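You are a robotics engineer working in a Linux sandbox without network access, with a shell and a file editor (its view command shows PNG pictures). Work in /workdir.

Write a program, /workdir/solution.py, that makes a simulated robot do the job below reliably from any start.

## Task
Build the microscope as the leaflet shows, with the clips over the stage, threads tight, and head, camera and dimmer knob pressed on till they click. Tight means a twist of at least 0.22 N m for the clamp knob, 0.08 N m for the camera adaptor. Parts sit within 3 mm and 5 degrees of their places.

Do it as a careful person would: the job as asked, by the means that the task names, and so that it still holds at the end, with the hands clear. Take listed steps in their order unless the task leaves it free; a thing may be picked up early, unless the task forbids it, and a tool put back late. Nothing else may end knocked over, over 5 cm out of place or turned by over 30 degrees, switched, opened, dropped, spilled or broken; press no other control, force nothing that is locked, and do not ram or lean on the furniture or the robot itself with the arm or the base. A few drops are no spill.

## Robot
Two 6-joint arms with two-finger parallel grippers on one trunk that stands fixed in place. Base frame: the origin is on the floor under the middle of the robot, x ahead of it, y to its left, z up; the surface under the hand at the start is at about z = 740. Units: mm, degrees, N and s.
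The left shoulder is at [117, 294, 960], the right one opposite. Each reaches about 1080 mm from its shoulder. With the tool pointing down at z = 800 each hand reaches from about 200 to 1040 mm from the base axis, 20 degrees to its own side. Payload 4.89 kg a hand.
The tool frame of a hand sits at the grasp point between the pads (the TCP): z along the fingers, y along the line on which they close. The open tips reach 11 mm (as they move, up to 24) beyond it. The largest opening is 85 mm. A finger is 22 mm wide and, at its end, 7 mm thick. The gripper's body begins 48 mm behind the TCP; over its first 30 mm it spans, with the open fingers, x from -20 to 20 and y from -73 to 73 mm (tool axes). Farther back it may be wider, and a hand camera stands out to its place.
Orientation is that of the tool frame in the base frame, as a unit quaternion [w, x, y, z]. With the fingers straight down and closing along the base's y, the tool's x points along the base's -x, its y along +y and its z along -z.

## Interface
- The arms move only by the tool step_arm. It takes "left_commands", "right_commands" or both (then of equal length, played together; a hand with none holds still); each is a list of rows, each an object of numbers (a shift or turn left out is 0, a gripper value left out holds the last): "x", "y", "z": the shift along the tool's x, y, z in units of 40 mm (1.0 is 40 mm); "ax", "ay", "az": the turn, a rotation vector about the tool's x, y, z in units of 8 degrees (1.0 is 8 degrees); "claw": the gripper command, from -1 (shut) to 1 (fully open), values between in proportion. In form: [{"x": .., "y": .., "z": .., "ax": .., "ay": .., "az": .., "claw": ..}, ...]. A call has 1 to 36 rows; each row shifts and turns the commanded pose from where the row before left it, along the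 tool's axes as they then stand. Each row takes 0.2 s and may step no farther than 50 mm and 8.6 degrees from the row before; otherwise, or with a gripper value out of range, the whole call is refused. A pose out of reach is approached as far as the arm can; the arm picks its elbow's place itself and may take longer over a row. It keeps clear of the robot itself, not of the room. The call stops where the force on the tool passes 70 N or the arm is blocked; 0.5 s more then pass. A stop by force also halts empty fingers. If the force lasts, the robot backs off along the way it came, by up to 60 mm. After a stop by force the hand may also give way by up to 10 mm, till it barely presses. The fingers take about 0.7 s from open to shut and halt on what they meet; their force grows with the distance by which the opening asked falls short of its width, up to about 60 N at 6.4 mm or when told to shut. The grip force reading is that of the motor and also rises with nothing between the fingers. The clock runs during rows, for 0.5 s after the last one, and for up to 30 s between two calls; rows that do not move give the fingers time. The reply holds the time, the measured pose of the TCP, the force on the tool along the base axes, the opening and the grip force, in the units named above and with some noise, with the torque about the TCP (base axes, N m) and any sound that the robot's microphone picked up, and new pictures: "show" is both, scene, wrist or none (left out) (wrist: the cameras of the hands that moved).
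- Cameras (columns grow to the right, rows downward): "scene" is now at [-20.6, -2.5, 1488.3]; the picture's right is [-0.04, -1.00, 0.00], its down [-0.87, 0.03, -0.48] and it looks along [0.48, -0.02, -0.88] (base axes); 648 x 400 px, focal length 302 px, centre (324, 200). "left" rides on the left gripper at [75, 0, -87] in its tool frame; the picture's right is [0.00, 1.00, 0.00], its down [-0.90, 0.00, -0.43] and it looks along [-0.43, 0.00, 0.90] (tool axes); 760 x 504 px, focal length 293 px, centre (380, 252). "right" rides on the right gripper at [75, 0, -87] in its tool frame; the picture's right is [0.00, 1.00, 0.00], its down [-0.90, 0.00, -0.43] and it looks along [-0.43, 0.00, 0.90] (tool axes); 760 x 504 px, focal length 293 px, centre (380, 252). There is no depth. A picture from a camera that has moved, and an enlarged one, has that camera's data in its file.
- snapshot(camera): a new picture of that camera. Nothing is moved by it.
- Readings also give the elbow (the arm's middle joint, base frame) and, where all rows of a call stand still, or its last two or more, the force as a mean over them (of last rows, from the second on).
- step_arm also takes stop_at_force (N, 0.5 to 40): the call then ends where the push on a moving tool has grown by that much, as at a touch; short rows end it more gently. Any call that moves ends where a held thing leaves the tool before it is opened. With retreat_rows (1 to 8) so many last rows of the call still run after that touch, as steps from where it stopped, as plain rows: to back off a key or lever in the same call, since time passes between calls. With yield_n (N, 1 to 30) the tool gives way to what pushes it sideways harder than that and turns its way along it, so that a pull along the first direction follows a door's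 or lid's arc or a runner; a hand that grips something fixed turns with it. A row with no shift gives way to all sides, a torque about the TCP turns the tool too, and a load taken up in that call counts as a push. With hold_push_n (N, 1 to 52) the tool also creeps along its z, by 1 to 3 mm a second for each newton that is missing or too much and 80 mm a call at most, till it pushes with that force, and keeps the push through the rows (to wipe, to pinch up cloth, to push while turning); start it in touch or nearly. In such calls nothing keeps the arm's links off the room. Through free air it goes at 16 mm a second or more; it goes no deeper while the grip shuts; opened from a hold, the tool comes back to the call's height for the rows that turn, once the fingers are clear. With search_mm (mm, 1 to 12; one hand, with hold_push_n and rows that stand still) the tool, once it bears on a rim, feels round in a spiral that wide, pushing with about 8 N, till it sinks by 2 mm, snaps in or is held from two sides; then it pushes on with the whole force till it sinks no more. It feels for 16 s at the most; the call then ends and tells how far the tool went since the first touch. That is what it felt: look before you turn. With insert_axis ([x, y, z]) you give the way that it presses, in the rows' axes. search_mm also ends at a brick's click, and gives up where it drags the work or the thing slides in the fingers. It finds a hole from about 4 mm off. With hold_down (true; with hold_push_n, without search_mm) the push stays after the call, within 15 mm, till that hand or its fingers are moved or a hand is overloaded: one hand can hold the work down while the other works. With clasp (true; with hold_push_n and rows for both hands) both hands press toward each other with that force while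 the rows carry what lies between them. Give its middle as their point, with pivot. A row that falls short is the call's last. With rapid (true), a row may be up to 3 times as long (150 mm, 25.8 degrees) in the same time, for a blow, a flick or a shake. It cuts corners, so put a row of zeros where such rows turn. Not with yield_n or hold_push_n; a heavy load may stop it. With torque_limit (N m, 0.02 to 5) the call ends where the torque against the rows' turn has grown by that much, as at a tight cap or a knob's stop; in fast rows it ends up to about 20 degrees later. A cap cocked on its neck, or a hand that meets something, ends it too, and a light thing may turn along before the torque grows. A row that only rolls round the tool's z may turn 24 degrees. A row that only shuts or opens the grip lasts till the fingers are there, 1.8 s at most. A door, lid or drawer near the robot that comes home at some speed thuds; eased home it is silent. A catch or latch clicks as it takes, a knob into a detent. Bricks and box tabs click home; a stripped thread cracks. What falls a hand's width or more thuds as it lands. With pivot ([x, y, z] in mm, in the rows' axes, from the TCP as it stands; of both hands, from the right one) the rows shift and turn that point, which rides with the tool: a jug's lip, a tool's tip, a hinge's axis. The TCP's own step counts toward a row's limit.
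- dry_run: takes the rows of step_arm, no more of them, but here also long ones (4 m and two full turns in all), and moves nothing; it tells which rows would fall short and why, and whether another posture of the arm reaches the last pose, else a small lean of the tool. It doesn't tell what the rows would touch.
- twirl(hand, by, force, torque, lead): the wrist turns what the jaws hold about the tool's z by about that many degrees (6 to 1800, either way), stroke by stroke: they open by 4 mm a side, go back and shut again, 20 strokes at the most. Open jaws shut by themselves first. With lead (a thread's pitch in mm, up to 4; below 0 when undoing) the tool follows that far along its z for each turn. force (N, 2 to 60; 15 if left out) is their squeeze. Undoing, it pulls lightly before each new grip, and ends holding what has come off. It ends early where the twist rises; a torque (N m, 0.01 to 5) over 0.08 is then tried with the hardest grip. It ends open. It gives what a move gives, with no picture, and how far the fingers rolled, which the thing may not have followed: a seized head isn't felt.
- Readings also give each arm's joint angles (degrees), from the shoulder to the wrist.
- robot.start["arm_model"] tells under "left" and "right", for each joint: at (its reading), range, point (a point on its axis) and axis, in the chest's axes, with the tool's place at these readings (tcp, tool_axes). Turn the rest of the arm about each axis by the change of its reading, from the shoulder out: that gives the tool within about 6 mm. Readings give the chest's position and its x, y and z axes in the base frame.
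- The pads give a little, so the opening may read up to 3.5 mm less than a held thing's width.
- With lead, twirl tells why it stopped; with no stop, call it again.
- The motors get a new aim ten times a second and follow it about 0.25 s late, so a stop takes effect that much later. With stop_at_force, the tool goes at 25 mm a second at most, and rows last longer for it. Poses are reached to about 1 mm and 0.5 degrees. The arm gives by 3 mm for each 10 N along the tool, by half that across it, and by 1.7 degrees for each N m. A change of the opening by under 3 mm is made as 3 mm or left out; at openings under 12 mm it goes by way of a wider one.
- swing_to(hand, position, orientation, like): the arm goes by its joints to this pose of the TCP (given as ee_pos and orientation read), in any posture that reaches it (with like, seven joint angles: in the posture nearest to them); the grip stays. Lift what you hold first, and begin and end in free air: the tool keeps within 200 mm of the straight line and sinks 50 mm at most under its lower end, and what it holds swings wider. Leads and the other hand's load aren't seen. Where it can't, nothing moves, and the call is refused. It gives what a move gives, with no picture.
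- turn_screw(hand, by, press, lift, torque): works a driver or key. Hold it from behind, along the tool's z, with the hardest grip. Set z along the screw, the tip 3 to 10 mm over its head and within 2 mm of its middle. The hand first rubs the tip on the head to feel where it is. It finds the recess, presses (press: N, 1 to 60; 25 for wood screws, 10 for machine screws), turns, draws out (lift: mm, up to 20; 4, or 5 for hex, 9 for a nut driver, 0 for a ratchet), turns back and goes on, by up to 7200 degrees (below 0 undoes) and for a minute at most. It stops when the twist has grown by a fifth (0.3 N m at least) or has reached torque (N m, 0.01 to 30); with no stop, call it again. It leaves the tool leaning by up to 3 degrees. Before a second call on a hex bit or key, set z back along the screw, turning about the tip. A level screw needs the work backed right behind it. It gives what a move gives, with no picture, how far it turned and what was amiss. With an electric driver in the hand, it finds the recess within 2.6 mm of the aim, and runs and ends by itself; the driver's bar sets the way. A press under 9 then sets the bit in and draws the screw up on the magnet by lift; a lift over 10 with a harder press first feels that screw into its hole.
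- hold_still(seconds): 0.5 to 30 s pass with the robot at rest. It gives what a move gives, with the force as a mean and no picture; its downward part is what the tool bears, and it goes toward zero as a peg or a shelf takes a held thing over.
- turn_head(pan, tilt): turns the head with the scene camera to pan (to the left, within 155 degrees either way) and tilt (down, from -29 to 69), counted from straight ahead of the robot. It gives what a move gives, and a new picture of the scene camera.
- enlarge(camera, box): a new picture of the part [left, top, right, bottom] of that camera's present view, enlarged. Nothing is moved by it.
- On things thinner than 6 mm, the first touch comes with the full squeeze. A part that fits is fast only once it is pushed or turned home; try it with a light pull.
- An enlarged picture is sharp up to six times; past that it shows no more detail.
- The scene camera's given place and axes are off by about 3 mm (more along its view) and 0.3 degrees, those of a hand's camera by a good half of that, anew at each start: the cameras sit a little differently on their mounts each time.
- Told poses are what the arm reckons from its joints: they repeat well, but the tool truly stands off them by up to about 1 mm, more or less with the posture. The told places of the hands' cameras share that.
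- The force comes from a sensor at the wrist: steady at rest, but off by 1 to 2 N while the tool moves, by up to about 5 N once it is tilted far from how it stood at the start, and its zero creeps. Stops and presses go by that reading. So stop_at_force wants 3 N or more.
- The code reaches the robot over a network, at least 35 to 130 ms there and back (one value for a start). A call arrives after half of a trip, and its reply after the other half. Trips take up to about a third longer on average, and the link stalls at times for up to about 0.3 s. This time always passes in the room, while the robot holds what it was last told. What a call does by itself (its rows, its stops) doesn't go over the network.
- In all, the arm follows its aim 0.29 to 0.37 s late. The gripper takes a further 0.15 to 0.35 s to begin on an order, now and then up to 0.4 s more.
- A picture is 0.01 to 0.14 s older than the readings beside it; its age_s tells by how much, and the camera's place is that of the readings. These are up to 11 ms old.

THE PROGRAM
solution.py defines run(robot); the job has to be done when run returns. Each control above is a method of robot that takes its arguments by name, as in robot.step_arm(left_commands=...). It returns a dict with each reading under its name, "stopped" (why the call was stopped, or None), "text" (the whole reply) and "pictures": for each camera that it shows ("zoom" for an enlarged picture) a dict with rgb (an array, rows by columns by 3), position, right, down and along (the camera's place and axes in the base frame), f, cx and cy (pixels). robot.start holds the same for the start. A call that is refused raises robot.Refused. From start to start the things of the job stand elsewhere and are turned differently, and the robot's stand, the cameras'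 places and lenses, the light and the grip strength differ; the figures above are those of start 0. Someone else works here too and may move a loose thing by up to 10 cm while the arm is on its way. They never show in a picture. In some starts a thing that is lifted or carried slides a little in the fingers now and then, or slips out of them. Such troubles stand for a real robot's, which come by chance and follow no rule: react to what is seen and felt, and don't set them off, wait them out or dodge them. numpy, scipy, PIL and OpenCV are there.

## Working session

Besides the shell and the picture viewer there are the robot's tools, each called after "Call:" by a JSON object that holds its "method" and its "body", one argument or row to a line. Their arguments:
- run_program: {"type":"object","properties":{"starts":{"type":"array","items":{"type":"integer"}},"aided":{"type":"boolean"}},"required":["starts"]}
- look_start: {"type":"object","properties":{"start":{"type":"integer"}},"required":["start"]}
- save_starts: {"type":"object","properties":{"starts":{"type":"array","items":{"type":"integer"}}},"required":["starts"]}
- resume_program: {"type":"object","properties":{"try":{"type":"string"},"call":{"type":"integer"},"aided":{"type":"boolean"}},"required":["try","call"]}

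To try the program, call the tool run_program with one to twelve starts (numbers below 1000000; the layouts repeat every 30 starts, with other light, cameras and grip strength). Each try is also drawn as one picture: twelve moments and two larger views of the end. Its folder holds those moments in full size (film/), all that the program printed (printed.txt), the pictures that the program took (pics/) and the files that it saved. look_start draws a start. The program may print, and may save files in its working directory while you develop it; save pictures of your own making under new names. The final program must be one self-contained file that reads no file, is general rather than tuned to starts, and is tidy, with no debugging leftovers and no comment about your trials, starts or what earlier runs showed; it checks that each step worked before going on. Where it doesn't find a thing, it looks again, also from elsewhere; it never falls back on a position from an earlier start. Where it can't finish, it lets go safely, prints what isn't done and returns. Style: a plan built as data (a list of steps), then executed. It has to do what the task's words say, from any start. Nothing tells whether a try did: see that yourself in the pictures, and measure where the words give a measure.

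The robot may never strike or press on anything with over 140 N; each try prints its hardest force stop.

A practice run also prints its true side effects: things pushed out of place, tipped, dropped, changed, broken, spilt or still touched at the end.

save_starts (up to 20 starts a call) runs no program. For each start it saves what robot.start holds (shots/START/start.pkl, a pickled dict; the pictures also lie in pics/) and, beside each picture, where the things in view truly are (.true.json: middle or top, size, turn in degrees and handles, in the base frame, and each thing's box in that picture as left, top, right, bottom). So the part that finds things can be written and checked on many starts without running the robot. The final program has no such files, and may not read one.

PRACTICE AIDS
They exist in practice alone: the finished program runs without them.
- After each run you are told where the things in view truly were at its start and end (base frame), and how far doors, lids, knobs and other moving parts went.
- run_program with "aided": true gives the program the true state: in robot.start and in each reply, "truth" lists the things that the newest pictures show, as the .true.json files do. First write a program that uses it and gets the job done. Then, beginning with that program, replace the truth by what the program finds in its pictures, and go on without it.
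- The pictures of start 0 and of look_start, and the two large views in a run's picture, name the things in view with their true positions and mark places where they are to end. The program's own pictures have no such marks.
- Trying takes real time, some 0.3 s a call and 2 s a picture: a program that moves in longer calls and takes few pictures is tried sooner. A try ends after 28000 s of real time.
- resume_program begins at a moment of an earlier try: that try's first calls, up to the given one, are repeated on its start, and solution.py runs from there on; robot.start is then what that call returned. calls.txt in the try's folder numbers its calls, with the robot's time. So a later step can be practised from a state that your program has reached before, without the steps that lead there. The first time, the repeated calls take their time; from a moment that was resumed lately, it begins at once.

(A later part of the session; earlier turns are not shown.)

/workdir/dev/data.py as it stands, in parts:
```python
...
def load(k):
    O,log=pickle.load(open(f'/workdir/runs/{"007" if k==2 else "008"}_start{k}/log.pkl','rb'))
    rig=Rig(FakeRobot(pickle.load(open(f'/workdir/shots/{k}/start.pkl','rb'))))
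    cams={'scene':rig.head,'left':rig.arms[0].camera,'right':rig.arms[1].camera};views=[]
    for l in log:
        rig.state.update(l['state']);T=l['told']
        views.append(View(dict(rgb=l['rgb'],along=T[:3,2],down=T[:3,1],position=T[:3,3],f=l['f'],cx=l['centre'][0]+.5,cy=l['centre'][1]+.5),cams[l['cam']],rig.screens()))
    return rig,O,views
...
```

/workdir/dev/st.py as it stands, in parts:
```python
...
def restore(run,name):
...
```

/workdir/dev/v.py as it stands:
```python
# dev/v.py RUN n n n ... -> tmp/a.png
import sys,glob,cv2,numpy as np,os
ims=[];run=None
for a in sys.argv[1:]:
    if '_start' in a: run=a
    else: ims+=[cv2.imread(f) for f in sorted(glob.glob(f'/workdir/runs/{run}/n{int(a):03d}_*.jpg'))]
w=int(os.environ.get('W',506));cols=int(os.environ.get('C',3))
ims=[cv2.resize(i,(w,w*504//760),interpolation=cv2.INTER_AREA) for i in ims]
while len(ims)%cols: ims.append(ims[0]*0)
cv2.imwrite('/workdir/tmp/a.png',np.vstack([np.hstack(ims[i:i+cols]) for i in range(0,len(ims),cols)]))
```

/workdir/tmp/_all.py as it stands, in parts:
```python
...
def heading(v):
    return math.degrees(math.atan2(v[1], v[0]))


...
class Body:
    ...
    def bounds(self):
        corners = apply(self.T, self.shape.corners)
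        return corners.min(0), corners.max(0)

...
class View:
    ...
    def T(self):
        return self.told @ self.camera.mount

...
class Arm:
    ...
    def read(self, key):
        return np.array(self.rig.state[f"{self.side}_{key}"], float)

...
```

```bash
cd /workdir && cat src/i_grasp.py src/k_job.py src/j_plan.py
```

```text
# ---------------------------------------------------------------------------
# Choosing how to take a part, so that it can also be put where it belongs
# ---------------------------------------------------------------------------

ALL_ROUND = tuple(range(0, 180, 15))


@dataclass(eq=False)
class Hold:
    """Two opposite lines on a part that the pads may close on; they run along the z of the frame at."""
    width: float
    low: float
    high: float
    across: tuple = ALL_ROUND       # headings of the closing line
    at: np.ndarray = field(default_factory=shift)
    soft: bool = False              # it gives in the grip, so it is taken gently and in the middle of the pads
    cost: float = 0.0

    @property
    def closed(self):
        return self.width - (6.0 if self.soft else 8.0)

    def fits(self, opening):
        """Whether the fingers have stopped where this hold would stop them."""
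        return max(self.width - (7.5 if self.soft else 4.0), 0.5) < opening < self.width + 2.0

    def opened(self, more):
        return float(np.clip(self.width + more, 12, WIDEST))


HOLDS = {
    "dimmer knob": [Hold(20, 0.5, 14.3)],
    "stage plate": [Hold(56, 1, 11.3)],
    "stage clip": [Hold(14.4, 26.3, 35.3), Hold(14, 14.5, 22.5, cost=1),
                   Hold(1.2, -4.3, 4.3, (90,), shift(28, 0, 23.7) @ SIDEWAYS, cost=2)],
    "long spacer": [Hold(34, 4, 38, (0, 90))],
    "ring light": [Hold(22, 1, 11, (90,), shift(52)), Hold(34, 2, 26, (90,), shift(COLUMN), cost=4),
                   Hold(34, 13, 26, (0,), shift(COLUMN), cost=6), Hold(10.4, 1, 11, (0,), shift(-23.5), cost=7)],
    "short spacer": [Hold(34, 2, 14, (0, 90))],
    "focus arm": [Hold(28, 2, 18, (90,), shift(52)), Hold(54.4, 2.5, 17.5, (90,), cost=3),
                  Hold(34, 21, 34, (0,), shift(COLUMN), cost=6), Hold(6.9, 2.5, 18, (0,), shift(-23.75), cost=8)],
    "column washer": [Hold(31.8, 0.6, 7.4), Hold(8, -15, 15, (90,), shift(z=4) @ SIDEWAYS, cost=15)],
    "clamp knob": [Hold(33.7, 2, 19.4)],
    "zoom body": [Hold(54, 45.5, 70.5, (0,)), Hold(40, 14, 41, (0, 90), cost=5),
                  Hold(65, 48, 68, (90,), shift(0, -5.5), cost=8)],
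    "head": [Hold(40, 12, 38, (90,), shift(20)), Hold(74.5, 12, 38, (0,), shift(3.4), cost=1),
             *(Hold(30, 20, 48, (90,), shift(-16, 0, 25) @ turn(X, side), cost=6) for side in (90, -90))],
    "camera adaptor": [Hold(28, 2, 23.5)],
    "camera": [Hold(36, 6, 34.6)],
    "eye tube": [Hold(28, 17, 37.4)],
    "eyepiece": [Hold(26, 16, 36)],
    "eye cup": [Hold(35, 8.1, 17.4, soft=True)],
}
STEEPEST = 62.0         # the most that the fingers may slant from straight down
BACK = 45.0             # how far behind its grasp the hand waits
WIDE, NARROW = 14, 6    # by how much the fingers open beyond a part's width


@cache
def bites(hold, slant):
    """Tool poses at one slant, the closing line along y, at which the pads cover enough of the hold; their costs."""
    reach = tip_reach(hold.width)
    aside = np.arange(-9, 12.1, 1.5) * np.sign(slant) if slant % 180 else [0.0]
    tips = np.array([(x, 0, z) for x in aside for z in np.arange(hold.low - 12, hold.high + 9, 1.0 + abs(slant) / 90)])
    poses = np.array([pointing(0, slant, tip) @ shift(z=-reach) for tip in tips])
    on_pad = apply(np.linalg.inv(poses), np.linspace(hold.low, hold.high, 40)[:, None] * Z) - (0, 0, reach)
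    depth = np.minimum.reduce([11 - np.abs(on_pad[..., 0]), -on_pad[..., 2], 36 + on_pad[..., 2]])
    covered = np.clip(depth / 2.5, 0, 1).mean(1) * (hold.high - hold.low)
    off_centre = np.abs(on_pad[..., 0].mean(1)) * (0.5 if hold.soft else 0.02)
    costs = hold.cost + 36 / np.clip(covered, 0.1, 16) + 0.03 * covered + off_centre
    return poses[covered > 3], costs[covered > 3]


def finger_ends(opening):
    return np.array([(x, side * (opening / 2 + y), tip_reach(opening) - back) for side in (1, -1) for y in (0, 6.4)
                     for x, back in ((-11, 2), (-8, 0), (0, 0), (8, 0), (11, 2))])


def slant_of(poses):
    return np.degrees(np.arccos(np.clip(-poses[..., 2, 2], -1, 1)))


def slant_cost(slant):
    return slant / 25 + (slant / 45) ** 2


def nearness(room, least, worth, far=12.0):
    return np.where(room < least, np.inf, worth / np.clip(room, 0.5, far) - worth / far)


@dataclass
class Move:
    """How an arm is to take a part (grasp: the tool in the part's frame) and where it is to put it."""
    arm: Arm
    hold: Hold
    grasp: np.ndarray
    opening: float
    start: np.ndarray
    goal: np.ndarray
    cost: float


class Planner:
    """Finds the cheapest way to take a part from one of some starts and put it at one of some goals."""

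    def __init__(self, bench, part, starts, goals, rise, steepest=STEEPEST):
        self.arms, self.shape, self.rise, self.steepest = bench.arms, part.shape, rise, min(steepest + 3, STEEPEST)
        self.starts, self.goals, self.mishaps = np.asarray(starts), np.asarray(goals), bench.mishaps
        others = bench.others(part)
        self.floor = [body for body in others if body.shape.materials[0] in (MAT, TABLE)]
        self.things = [*without(others, self.floor), *bench.stand]

    def _ways(self, hold, slant):
        """The sides from which a hold may be taken at this slant, and the least that each costs."""
        level = heading(self.starts[0, 2, :3]) * (hold.across == ALL_ROUND)     # one closing line is to be level
        ways = np.array([hold.at @ turn(Z, level + across + side) for across in hold.across for side in (-90, 90)])
        at_start, at_goal = (slant_of(T @ ways @ pointing(0, slant)) for T in (self.starts[0], self.goals[0]))
        fine = (at_start <= STEEPEST) & (at_goal <= self.steepest)
        return ways[fine], (slant_cost(at_start) + slant_cost(at_goal))[fine]

    def _grasps(self, hold, slant, ways):
        """For each way, the two best bites going by the fingers alone."""
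        poses, costs = bites(hold, slant)
        grasps = ways[:, None] @ poses
        costs = np.tile(costs, (len(ways), 1))
        ends = apply(grasps.reshape(-1, 4, 4), finger_ends(hold.opened(NARROW)))
        for places in (self.starts, self.goals):
            room = np.max([clearance(apply(T, ends), 0.0, self.floor + self.things, 12.0)
                           for T in places[::1 + len(places) // 5]], 0)
            costs += nearness(room, 0.7, 4.0).reshape(costs.shape)
        live = np.isfinite(costs)
        if live.any():
            room = clearance_at(np.linalg.inv(grasps[live]), self.shape.skin, 0.0, hand_parts(hold.width + 8)[:2], 4.0)
            costs[live] += nearness(room, 0.7, 5.0, 3.5)
        rows, best = np.arange(len(ways))[:, None], np.argsort(costs, axis=1)[:, :2]
        live = np.isfinite(costs[rows, best])
        return grasps[rows, best][live], bites(hold, slant)[1][best][live]

    def _hand_costs(self, stops, opening):
        """What the nearness of things costs at each row of stops (the first is the deepest)."""
        costs = np.zeros(len(stops[0]))
        for poses, bodies, least, worth in [(stops[0], self.floor, 0.7, 4.0), (stops[0], self.things, 1.0, 5.0),
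                                            *((poses, self.things, 1.0, 2.0) for poses in stops[1:])]:
            live = np.flatnonzero(np.isfinite(costs))
            if len(live):
                costs[live] += nearness(hand_room(poses[live], opening, bodies, far=12.0), least, worth)
        return costs

    def _arm_costs(self, arm, stops, costs):
        costs = costs + slant_cost(slant_of(stops[0])) + 0.002 * np.maximum(-arm.sign * stops[0][:, 1, 3] + 100, 0)
        for T in (T for unlucky, T in self.mishaps if unlucky is arm):
            costs += 3.0 * (np.linalg.norm(stops[0][:, :3] - T[:3], axis=1) < (0.4, 0.4, 0.4, 25)).all(1)
        for poses in (stops[0], stops[-1], stops[0] @ shift(z=-BACK - 15)):
            live = np.flatnonzero(np.isfinite(costs))
            if len(live):
                costs[live] += nearness(arm.elbow_room(poses[live], self.things + self.floor, alone=True), 4, 6.0, 35)
        return costs

    def _end(self, places, grasps, openings, rise):
        """Costs (arm, place, grasp) of having the hand there, and the opening that suits each."""
        poses = (places[:, None] @ grasps).reshape(-1, 4, 4)
        _, firsts, copies = np.unique(poses.reshape(-1, 16).round(3) + 0.0, axis=0, return_index=True, return_inverse=True)
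        poses, copies = poses[firsts], copies.reshape(len(places), -1)
        stops = [poses, poses @ shift(z=-18), poses @ shift(z=-BACK), shift(z=rise / 2) @ poses, shift(z=rise) @ poses]
        choices = np.array([self._hand_costs(stops, opening) + k for k, opening in enumerate(openings)])
        costs = np.array([self._arm_costs(arm, stops, choices.min(0)) for arm in self.arms])
        return costs[:, copies], np.array(openings)[choices.argmin(0)][copies]

    def _try(self, hold, slant, ways):
        grasps, own = self._grasps(hold, slant, ways)
        if not len(grasps):
            return None
        room = clearance_at(np.linalg.inv(grasps), self.shape.skin, 0.0, hand_parts(hold.width + 8), 4.0)
        own = own + nearness(room, 0.7, 5.0, 3.5)
        picks, openings = self._end(self.starts, grasps, [hold.opened(WIDE), hold.opened(NARROW)], 30)
        live = np.flatnonzero(np.isfinite(picks.min((0, 1)) + own))
        if not len(live):
            return None
        grasps, picks, openings = grasps[live], picks[..., live] + own[live], openings[:, live]
        puts = self._end(self.goals, grasps, [hold.opened(NARROW)], self.rise)[0]
        totals = picks.min(1)[:, None] + puts
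        for k, arm in enumerate(self.arms):
            totals[k] += 0.3 * arm.parked + 0.3 * np.linalg.norm(
                (self.goals[:, None] @ grasps)[..., :2, 0]
                - (self.starts[picks[k].argmin(0)] @ grasps)[:, :2, 0], axis=-1)
        k, goal, grasp = np.unravel_index(np.argmin(totals), totals.shape)
        start = picks[k, :, grasp].argmin()
        return Move(self.arms[k], hold, grasps[grasp], openings[start, grasp], self.starts[start], self.goals[goal],
                    totals[k, goal, grasp])

    def best(self):
        """The best Move, or None."""
        options = []
        for hold, slant in itertools.product(HOLDS[self.shape.name], range(-165, 181, 15)):
            ways, costs = self._ways(hold, slant)
            if len(ways) and len(bites(hold, slant)[1]):
                options.append((costs.min() + bites(hold, slant)[1].min(), hold, slant, ways))
        best = None
        for bound, *option in sorted(options, key=lambda option: option[0]):
            if best is not None and bound > best.cost - 0.7:
                break
            move = self._try(*option)
            if move is not None and move.cost < (math.inf if best is None else best.cost):
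                best = move
        return best


# ---------------------------------------------------------------------------
# Deciding on the next move
# ---------------------------------------------------------------------------

SEATS = {"base": np.eye(4), **{step.name: step.seat for step in PLAN}}
AWKWARD = 20.0      # the cost of a Move beyond which a detour is looked for
HOVER = 22.0        # how far above its first touch a part is looked at


class Scheme(Bench):
    def seat(self, step):
        """Where the step's part belongs, going by the part that takes it."""
        return upright(self.built[step.onto].T @ inverse(SEATS[step.onto]) @ step.seat)

    def mouth(self, step):
        """Where the step's part first meets the part that takes it."""
        return apply(self.seat(step), (step.axis, 0, step.depth))

    def free_spots(self, part):
        """Three places on the mat that have room round them and are easy to reach."""
        steps = np.arange(-255, 256, 15.0)
        points = apply(self.furniture[0].T, [(x, y, 10) for x in steps[2:-2] for y in steps])
        things = [body for body in self.others(part) if body.shape.materials[0] not in (MAT, TABLE)]
        room = np.minimum(clearance(points[:, None] + 12 * Z, 0.0, things, 90.0) - part.shape.radius,
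                          clearance(points[:, None] + 120 * Z, 0.0, things, 190.0) - 100)
        handy = (560, np.clip(part.middle[1], -150, 150), TABLE_TOP)
        worth = room - 200 * (room < 15) - 0.15 * np.linalg.norm(points - handy, axis=1)
        spots = []
        for _ in range(3):
            spots.append(points[np.argmax(worth)])
            worth[np.linalg.norm(points - spots[-1], axis=1) < 100] -= 999
        return spots

    def stations(self, part, tilt, spots, height=0.0):
        """Poses with a given tilt in which the part may be put down, to be taken anew."""
        tilt = moved(tilt, -apply(tilt, part.shape.middle))
        tilt = moved(tilt, (height - apply(tilt, part.shape.corners)[:, 2].min()) * Z)
        return np.array([shift(*spot) @ turn(Z, yaw) @ tilt for spot in spots for yaw in range(0, 360, 30)])

    def _advance(self, step, part, starts, spots):
        """The best Move from one of the starts to the seat, or else to an upright stand on the mat."""
        seat, rise = self.seat(step), step.depth + HOVER
        choices = [(0.0, step.shape.copies(seat), rise, step.slant)]
        if step.swivels and abs(starts[0][2, 2]) < 0.99:
            choices.append((3.0, [seat @ turn(Z, yaw) for yaw in range(0, 360, 15)], rise, step.slant))
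        if step.shape.stands and starts[0][2, 2] < 0.99:
            choices.append((4.0, self.stations(part, np.eye(4), spots), HOVER, STEEPEST))
        best = None
        for extra, *goals in choices:
            if best is None or best.cost > 8 + extra:
                move = Planner(self, part, starts, *goals).best()
                if move is not None and move.cost + extra < (math.inf if best is None else best.cost):
                    best, move.cost = move, move.cost + extra
        return best

    def _relay(self, step, part, spots, rest, limit):
        """A Move that lays the part down so that it goes on from there for less than limit, or None."""
        stations = self.stations(part, rest, spots)
        left = np.arange(len(stations))
        tilted = angle(rest[2, :3], part.T[2, :3])
        ways_down = [(rest, 0.0), (rest, 3.0)] + [(part.T, 1.0), (part.T, 6.0)] * (3 < tilted < 45)
        for _ in range(4):
            onward = self._advance(step, part, stations[left], spots)
            if onward is None or onward.cost > limit:
                return None
            k = np.argmin([sum(gap(T, onward.start)) for T in stations])
            for tilt, height in ways_down:
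                move = Planner(self, part, [part.T], self.stations(part, tilt, spots, height)[k:k + 1], HOVER).best()
                if move is not None:
                    return move
            left = [i for i in left if gap(stations[i], onward.start)[1] > 40]
        return None

    def plan_aside(self, part):
        """A Move that puts a part down elsewhere, tilted as it is; or None."""
        spots = [spot for spot in self.free_spots(part) if np.linalg.norm((spot - part.middle)[:2]) > 45]
        return Planner(self, part, [part.T], self.stations(part, part.T, spots, 1.0), HOVER).best()

    def plan_move(self, step, part):
        """The next Move that brings a part toward its seat; it may first have to be laid down more handily."""
        spots = self.free_spots(part)
        direct = self._advance(step, part, [part.T], spots)
        if direct is not None and direct.cost < AWKWARD:
            return direct
        for rest in part.shape.rests_near(part.T):
            move = self._relay(step, part, spots, rest, math.inf if direct is None else direct.cost - 4) or direct
            if move is not None:
                return move
        move = self.plan_aside(part)
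        if move is None:
            raise Cramped(f"there is no room to take the {part.shape.name}")
        return move


# ---------------------------------------------------------------------------
# The plan: the leaflet's steps, in its order
# ---------------------------------------------------------------------------

@dataclass(eq=False)
class Step:
    name: str
    onto: str               # the earlier step whose part takes this one
    seat: np.ndarray        # its pose in the finished microscope
    depth: float            # how far it goes on or in after the first touch
    part: str = ""
    axis: float = 0.0       # where along the part's x it is joined
    press: float = 0.0      # the height on it of the face that is pressed to send it home
    clicks: bool = False    # it clicks as it gets there
    torque: float = 0.0     # it has to be screwed this tight, N m
    swivels: bool = False   # it may go in any way round and be turned there
    slant: float = 50.0     # how far from upright the fingers may hold it

    def __post_init__(self):
        self.shape = KIT[self.part or self.name]


def make_plan():
    head = DECK + 126
    sides = tuple(zip(("left", "right"), CLIP_HOLES, TUBE_HOLES))
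    return [
        Step("dimmer knob", "base", shift(*DIMMER_PIN, DECK), 10, press=15, clicks=True, slant=0),
        Step("stage plate", "base", shift(z=DECK - 3), 3, slant=30),
        *(Step(f"{side} stage clip", "base", shift(*hole, DECK - 14) @ turn(Z, heading(hole) + 180), 14,
               "stage clip", swivels=True, slant=60) for side, hole, _ in sides),
        Step("long spacer", "base", shift(COLUMN, 0, DECK), 120, slant=60),
        Step("ring light", "base", shift(z=DECK + 40), 80, axis=COLUMN),
        Step("short spacer", "base", shift(COLUMN, 0, DECK + 68), 52),
        Step("focus arm", "base", shift(z=DECK + 84), 36, axis=COLUMN),
        Step("column washer", "base", shift(COLUMN, 0, DECK + 120), 20, slant=30),
        Step("clamp knob", "base", shift(COLUMN, 0, DECK + 128), 12, torque=0.22, slant=0),
        Step("zoom body", "focus arm", shift(z=DECK + 62), 30, slant=30),
        Step("head", "zoom body", shift(z=head), 10, press=40, clicks=True, slant=0),
        Step("camera adaptor", "head", shift(PHOTO_PORT, 0, head + 40), 8.5, torque=0.08, slant=0),
        Step("camera", "camera adaptor", shift(PHOTO_PORT, 0, head + 64), 10, press=36.1, clicks=True,
             slant=0),
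        *(Step(f"{side} eye tube", "head", shift(*hole, head + 24), 16, "eye tube", slant=20)
          for side, _, hole in sides),
        *(Step(f"{side} eyepiece", f"{side} eye tube", shift(*hole, head + 47), 15, "eyepiece", slant=20)
          for side, _, hole in sides),
        *(Step(f"{side} eye cup", f"{side} eyepiece", shift(*hole, head + 75.4), 8.7, "eye cup", press=18, slant=20)
          for side, _, hole in sides),
    ]


PLAN = make_plan()
```

```bash
cd /workdir && cat dev/tx.sh; python dev/v.py 019_start18 66 67 69 79 87 && grep -n "^#5[0-9][0-9] step_arm {'stop_at_force': 8" -A14 runs/019_start18/texts.txt | grep -E "#|right_ee|right_force|right_orient|stopped|right_moment" | head -40 | cut -c1-220
```

```text
#!/bin/bash
# dev/tx.sh RUN side from to
awk -v a=$3 -v b=$4 '/^#[0-9]+ /{n=substr($1,2)+0} n>=a&&n<=b' runs/$1/texts.txt | grep -v "^chest\|^head pan\|_elbow\|joints allow\|^$([ $2 = left ] && echo right || echo left)_\|joint angles" | cut -c1-420 | tr '\n' ' ' | sed -E "s/ #/\n#/g; s/$2_//g"; echo
7486:#510 step_arm {'stop_at_force': 8}
7496-right_ee_pos: [580.7, -239.7, 788.2]
7497-right_orientation: [-0.383, 0.134, 0.912, 0.056]
7498-right_force: [-1.1, 1.9, 1.5]
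7499-right_moment: [-0.26, -0.09, 0.19]
7619:#519 step_arm {'stop_at_force': 8}
7629-right_ee_pos: [573.0, -237.3, 789.2]
7630-right_orientation: [-0.043, 0.955, -0.139, -0.258]
7631-right_force: [-0.8, 2.0, 2.6]
7632-right_moment: [-0.16, -0.04, 0.1]
8148:#565 step_arm {'stop_at_force': 8}
8158-right_ee_pos: [581.2, -239.5, 787.9]
8159-right_orientation: [-0.382, 0.138, 0.912, 0.059]
8160-right_force: [-0.3, 2.3, 1.4]
8161-right_moment: [-0.31, -0.16, 0.17]
8281:#574 step_arm {'stop_at_force': 8}
8291-right_ee_pos: [572.7, -237.6, 789.3]
8292-right_orientation: [-0.041, 0.955, -0.139, -0.26]
8293-right_force: [-1.6, 0.9, 3.2]
8294-right_moment: [-0.24, -0.09, 0.1]
```

View /workdir/tmp/a.png

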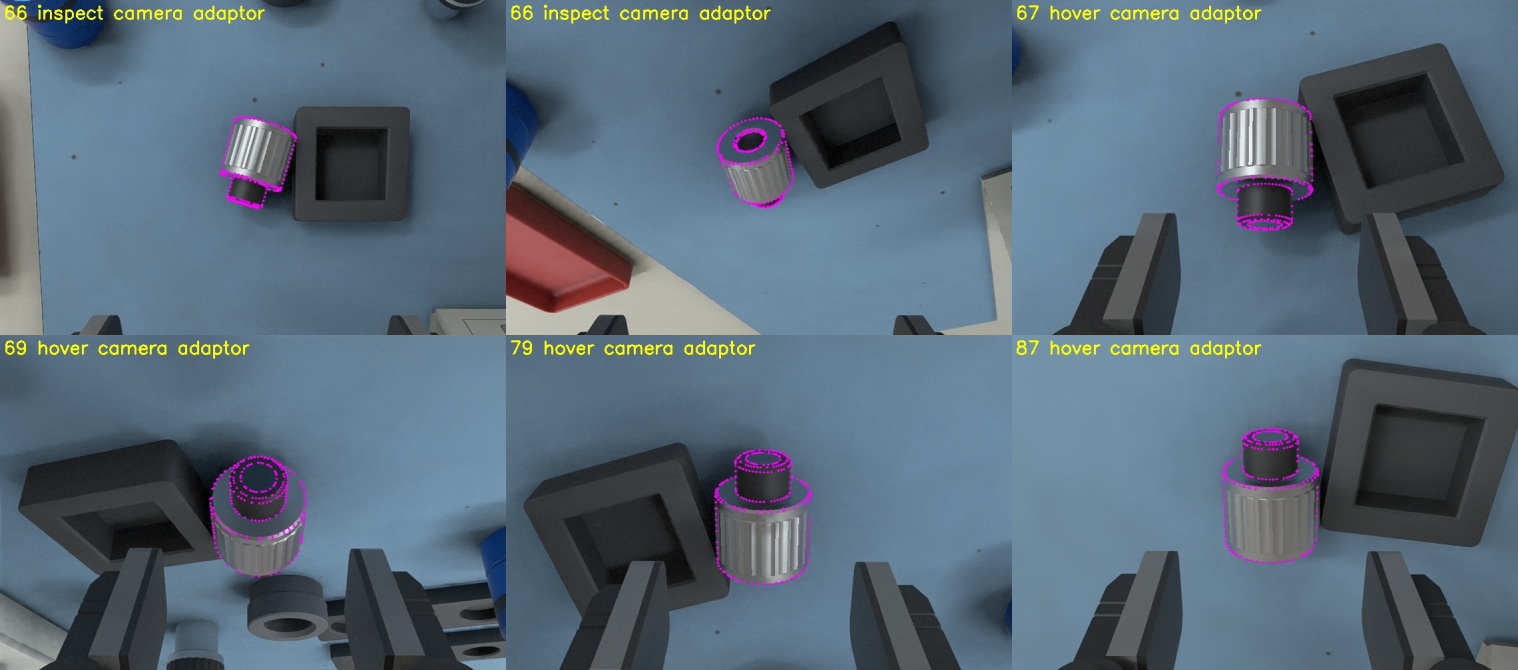

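```bash
cd /workdir && cat src/c_kit.py && python - <<'E'
exec(open('/workdir/dev/st.py').read())
job=restore('019_start18','n066')
for b in job.furniture: print(b.shape.name,b.T[:3,3].round(),round(heading(b.T[:3,0])),b.bounds[1]-b.bounds[0])
P=pickle.load(open('/workdir/runs/019_start18/n066.pkl','rb'))
for t in P['truth']: print({k:v for k,v in t.items() if k!='box'})
import json
for t in json.load(open(glob.glob('/workdir/shots/18/pics/*scene*true.json')[0])): print({k:v for k,v in t.items() if k!='box'}) if isinstance(t,dict) else print(t)
E
```

```text
# ---------------------------------------------------------------------------
# The kit. Each part stands on z = 0 as it does in the finished microscope;
# x runs from the stage to the column, y to the left.
# ---------------------------------------------------------------------------

SIDEWAYS = turn(X, 90)      # takes a solid's z to -y
DECK = 22.0                 # the top of the base plate
COLUMN = 95.0               # from the optical axis to the column
CLIP_HOLES = ((25.0, 50.0), (25.0, -50.0))
DIMMER_PIN = (-55.0, -50.0)
TUBE_HOLES = ((-16.0, 34.0), (-16.0, -34.0))
PHOTO_PORT = 21.7           # from the optical axis to the head's threaded stud


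def sleeve(height, material, x=0.0):
    return block((34, 34), 0, height, material, 2.5, 2, shift(x), hole=22.6, chamfer=1.2)


def rack(name, size, height, radius, depth):
    return Shape(name, [block(size, 0, height, GREY, 3, 1),
                        *(bore(radius, height - depth, height, BLACK, shift(0, y), 0.6) for y in (30, -30))],
                 180, tips=False)


def make_kit():
    shapes = [
        Shape("base", [
            block((210, 150), 0, DECK, WHITE, 6.5, 0, shift(25)),
            block((22, 22), DECK - 1, DECK + 120, STEEL, 1, 1, shift(COLUMN)),
            disc(4, DECK + 119, DECK + 140, STEEL, 0.8, shift(COLUMN)),
            disc(3, DECK - 1, DECK + 10, STEEL, 0.6, shift(*DIMMER_PIN)),
            bore(28.5, DECK - 3, DECK, WHITE),
            *(bore(3.2, DECK - 15, DECK, BLACK, shift(*hole)) for hole in CLIP_HOLES)], spacing=3, tips=False),
        Shape("dimmer knob", [lathe(
            (0, 10, BLACK), (3.1, 10), (3.1, 0), (9.5, 0), (10, 0.5), (10, 14.3), (9.3, 15),
            (8.1, 15, YELLOW), (0, 15))], 0),
        Shape("stage plate", [disc(28, 0, 12, BLACK, 0.7)], 0, flips=True),
        Shape("stage clip", [
            lathe((0, 0, STEEL), (2.1, 0), (3, 0.9), (3, 14), (6.5, 14), (7, 14.5), (7, 26.2), (7.2, 26.3),
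                  (7.2, 35.3), (6.4, 36), (0, 36)),
            block((36, 8.6), 23.1, 24.3, STEEL, at=shift(22))], spacing=1.5),
        Shape("long spacer", [sleeve(40, BLACK)], 90, flips=True),
        Shape("ring light", [
            lathe((18.3, 0, WHITE), (28.7, 0), (28.7, 3.8, BLACK), (28.7, 11.2), (27.9, 12), (19.1, 12),
                  (18.3, 11.2)),
            block((56, 22), 0, 12, BLACK, 1, 1, shift(52)), sleeve(28, BLACK, COLUMN)]),
        Shape("short spacer", [sleeve(16, BLUE)], 90, flips=True),
        Shape("focus arm", [
            block((54.4, 54.4), 0, 20, WHITE, 5.5, 2.5, hole=40.6, chamfer=1.2),
            block((58, 28), 0, 20, WHITE, 2, 2, shift(52.5)), sleeve(36, WHITE, COLUMN),
            *(disc(12.2, 16, 28, BLACK, 1, shift(COLUMN, 0, 18) @ turn(X, side)) for side in (90, -90))]),
        Shape("column washer", [lathe(
            (5.4, 0, BRASS), (15.3, 0), (15.9, 0.6), (15.9, 7.4), (15.3, 8), (5.4, 8), (4.4, 7), (4.4, 1))],
              0, flips=True),
        Shape("clamp knob", [lathe(
            (0, 15, RED), (4.25, 15), (4.25, 1.2), (5.4, 0), (16.2, 0), (16.85, 0.6), (16.85, 19.4), (16.2, 20),
            (0, 20))], 0),
        Shape("zoom body", [
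            disc(17, 0, 12, STEEL, 1), block((40, 40), 11.8, 43, BLACK, 2, 1.5),
            block((54, 54), 42, 74, WHITE, 5, 3.5, hole=30.6, floor=61), disc(13, 60, 61.4, GLASS),
            disc(12.3, 26, 38, ORANGE, 1, shift(0, 0, 58) @ SIDEWAYS)]),
        Shape("head", [
            block((30, 30), 0, 11, STEEL, 2, 1), block((44, 40), 10, 40, WHITE, 4, 2, shift(18.7)),
            block((36.4, 105), 10, 40, WHITE, 5, 2, shift(-15.8)),
            disc(5.9, 39.5, 48.5, STEEL, 0.8, shift(PHOTO_PORT)),
            *(bore(11.25, 22, 40, WHITE, shift(*hole), 0.8, GLASS) for hole in TUBE_HOLES)]),
        Shape("camera adaptor", [lathe(
            (0, 12, STEEL), (6, 12), (6, 0.8), (6.8, 0), (13.5, 0), (14, 0.5), (14, 23.5), (13.5, 24),
            (8, 24, BLACK), (8, 33), (7, 34), (5, 34, GLASS), (0, 34))], 0),
        Shape("camera", [lathe(
            (0, 12, BLUE), (8.25, 12), (8.25, 0), (17.3, 0), (18, 0.7), (18, 24, BLACK), (18, 29, BLUE),
            (18, 34.6), (16.5, 36.1), (12, 36.1, BLACK), (0, 36.1))], 0),
        Shape("eye tube", [lathe(
            (0, 0, STEEL), (10, 0), (11, 1), (11, 16), (13.3, 16), (14, 16.7), (14, 20, BLACK),
            (14, 29.5, STEEL), (14, 37.4), (13.4, 38), (10.3, 38), (9.3, 37), (9.3, 22.5),
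            (8, 22.5, GLASS), (0, 22.5))], 0),
        Shape("eyepiece", [lathe(
            (0, 0, STEEL), (8, 0), (9, 1), (9, 15, BLACK), (12, 15), (13, 16), (13, 19, WHITE),
            (13, 21, BLACK), (13, 36.1), (12, 37.1), (9, 37.1, GLASS), (0, 37.1))], 0),
        Shape("eye cup", [lathe(
            (13.35, 0, GREY), (16.4, 0), (16.4, 8), (17.5, 8.1), (17.5, 17.4), (16.9, 18), (12.5, 18), (10.5, 16),
            (10.5, 8.7), (13.35, 8.7))], 0),
        rack("clip rack", (26, 90), 16, 3.35, 15),
        rack("tube rack", (35, 101), 6, 11.5, 4),
        rack("eyepiece rack", (31, 101), 6, 9.5, 4),
        Shape("head rack", [block((48, 48), 0, 12, GREY, 3, 1, hole=31, floor=4)], 90, tips=False),
        Shape("scrap tray", [Solid([(-36.5, 0, RED), (7, 0), (7, 20), (4.5, 20), (4.5, 2), (-36.5, 2)], (41.5, 36.5))],
              180, spacing=3, tips=False),
        Shape("mat", [block((550, 630), 0, 10, MAT, 2)], 180, spacing=12),
        Shape("table", [block((830, 1360), -30, 0, TABLE)], spacing=40),
        Shape("unseen parts", [block((830, 1360), 0, 90, OTHER)], spacing=200),
        Shape("wall", [block((2000, 200), -700, 700, OTHER, at=shift(y=100))], spacing=400),
        Shape("leaflet", [block((305, 430), -4, 0, OTHER, at=turn(Y, -58) @ shift(152.5)),
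                          block((70, 430), 0, 110, OTHER, at=shift(125)),
                          block((260, 432), 0, 3, OTHER, at=shift(128))], spacing=12),
    ]
    return {shape.name: shape for shape in shapes}


KIT = make_kit()
mat [546. -25. 739.] 0 [551.27 631.1   10.19]
table [661. -24. 739.] 0 [ 832.75 1361.68   30.39]
leaflet [625.  66. 749.] 0 [260.87 432.53 260.89]
wall [444. 645. 739.] 0 [2000.48  204.3  1400.17]
scrap tray [ 562. -410.  739.] 0 [97.4  87.45 20.  ]
tube rack [ 431. -275.  750.] -180 [ 35.13 101.04   6.  ]
eyepiece rack [ 371. -274.  750.] 0 [ 31.1  101.03   6.  ]
head rack [ 667. -284.  749.] 78 [55.62 55.62 12.  ]
clip rack [320. 209. 750.] 0 [26.65 90.15 16.  ]
{'name': 'stage plate', 'centre': [445.0, -26.0, 774.0], 'size': [56.0, 56.0, 12.0], 'yaw': -146.0, 'tilt': 0, 'foot_top_z': [768.0, 780.0]}
{'name': 'stage clip', 'centre': [463.0, -60.0, 776.0], 'size': [14.0, 47.0, 36.0], 'yaw': 27.0, 'tilt': 0, 'foot_top_z': [758.0, 794.0]}
{'name': 'stage clip', 'centre': [462.0, 10.0, 776.0], 'size': [14.0, 47.0, 36.0], 'yaw': 151.0, 'tilt': 0, 'foot_top_z': [758.0, 794.0]}
{'name': 'long spacer', 'centre': [540.0, -25.0, 792.0], 'size': [34.0, 34.0, 40.0], 'yaw': 90.0, 'tilt': 0, 'foot_top_z': [772.0, 812.0]}
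{'name': 'short spacer', 'centre': [540.0, -25.0, 848.0], 'size': [34.0, 34.0, 16.0], 'yaw': 180.0, 'tilt': 0, 'foot_top_z': [840.0, 856.0]}
{'name': 'ring light', 'centre': [486.0, -25.0, 826.0], 'size': [58.0, 141.0, 28.0], 'yaw': -90.0, 'tilt': 0, 'foot_top_z': [812.0, 840.0]}
{'name': 'focus arm', 'centre': [488.0, -25.0, 874.0], 'size': [56.0, 139.0, 36.0], 'yaw': -90.0, 'tilt': 0, 'foot_top_z': [856.0, 892.0]}
{'name': 'column washer', 'centre': [541.0, -26.0, 896.0], 'size': [32.0, 32.0, 8.0], 'yaw': -93.0, 'tilt': 0, 'foot_top_z': [892.0, 900.0]}
{'name': 'zoom body', 'centre': [445.0, -31.0, 871.0], 'size': [65.0, 54.0, 74.0], 'yaw': -90.0, 'tilt': 0, 'foot_top_z': [834.0, 908.0]}
{'name': 'eye tube', 'centre': [433.0, -165.0, 769.0], 'size': [28.0, 28.0, 38.0], 'yaw': -10.0, 'tilt': 0, 'foot_top_z': [750.0, 788.0]}
{'name': 'eyepiece', 'centre': [478.0, -146.0, 768.0], 'size': [26.0, 26.0, 37.0], 'yaw': 174.0, 'tilt': 0, 'foot_top_z': [750.0, 787.0]}
{'name': 'eye cup', 'centre': [465.0, -220.0, 759.0], 'size': [35.0, 35.0, 18.0], 'yaw': -151.0, 'tilt': 0, 'foot_top_z': [750.0, 768.0]}
{'name': 'eye tube', 'centre': [337.0, -134.0, 769.0], 'size': [28.0, 28.0, 38.0], 'yaw': 50.0, 'tilt': 0, 'foot_top_z': [750.0, 788.0]}
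{'name': 'eyepiece', 'centre': [277.0, -225.0, 768.0], 'size': [26.0, 26.0, 37.0], 'yaw': 179.0, 'tilt': 0, 'foot_top_z': [750.0, 787.0]}
{'name': 'eye cup', 'centre': [276.0, -168.0, 759.0], 'size': [35.0, 35.0, 18.0], 'yaw': -142.0, 'tilt': 0, 'foot_top_z': [750.0, 768.0]}
{'name': 'dimmer knob', 'centre': [390.0, -75.0, 780.0], 'size': [20.0, 20.0, 15.0], 'yaw': -113.0, 'tilt': 0, 'foot_top_z': [772.0, 787.0]}
time_s
things
```

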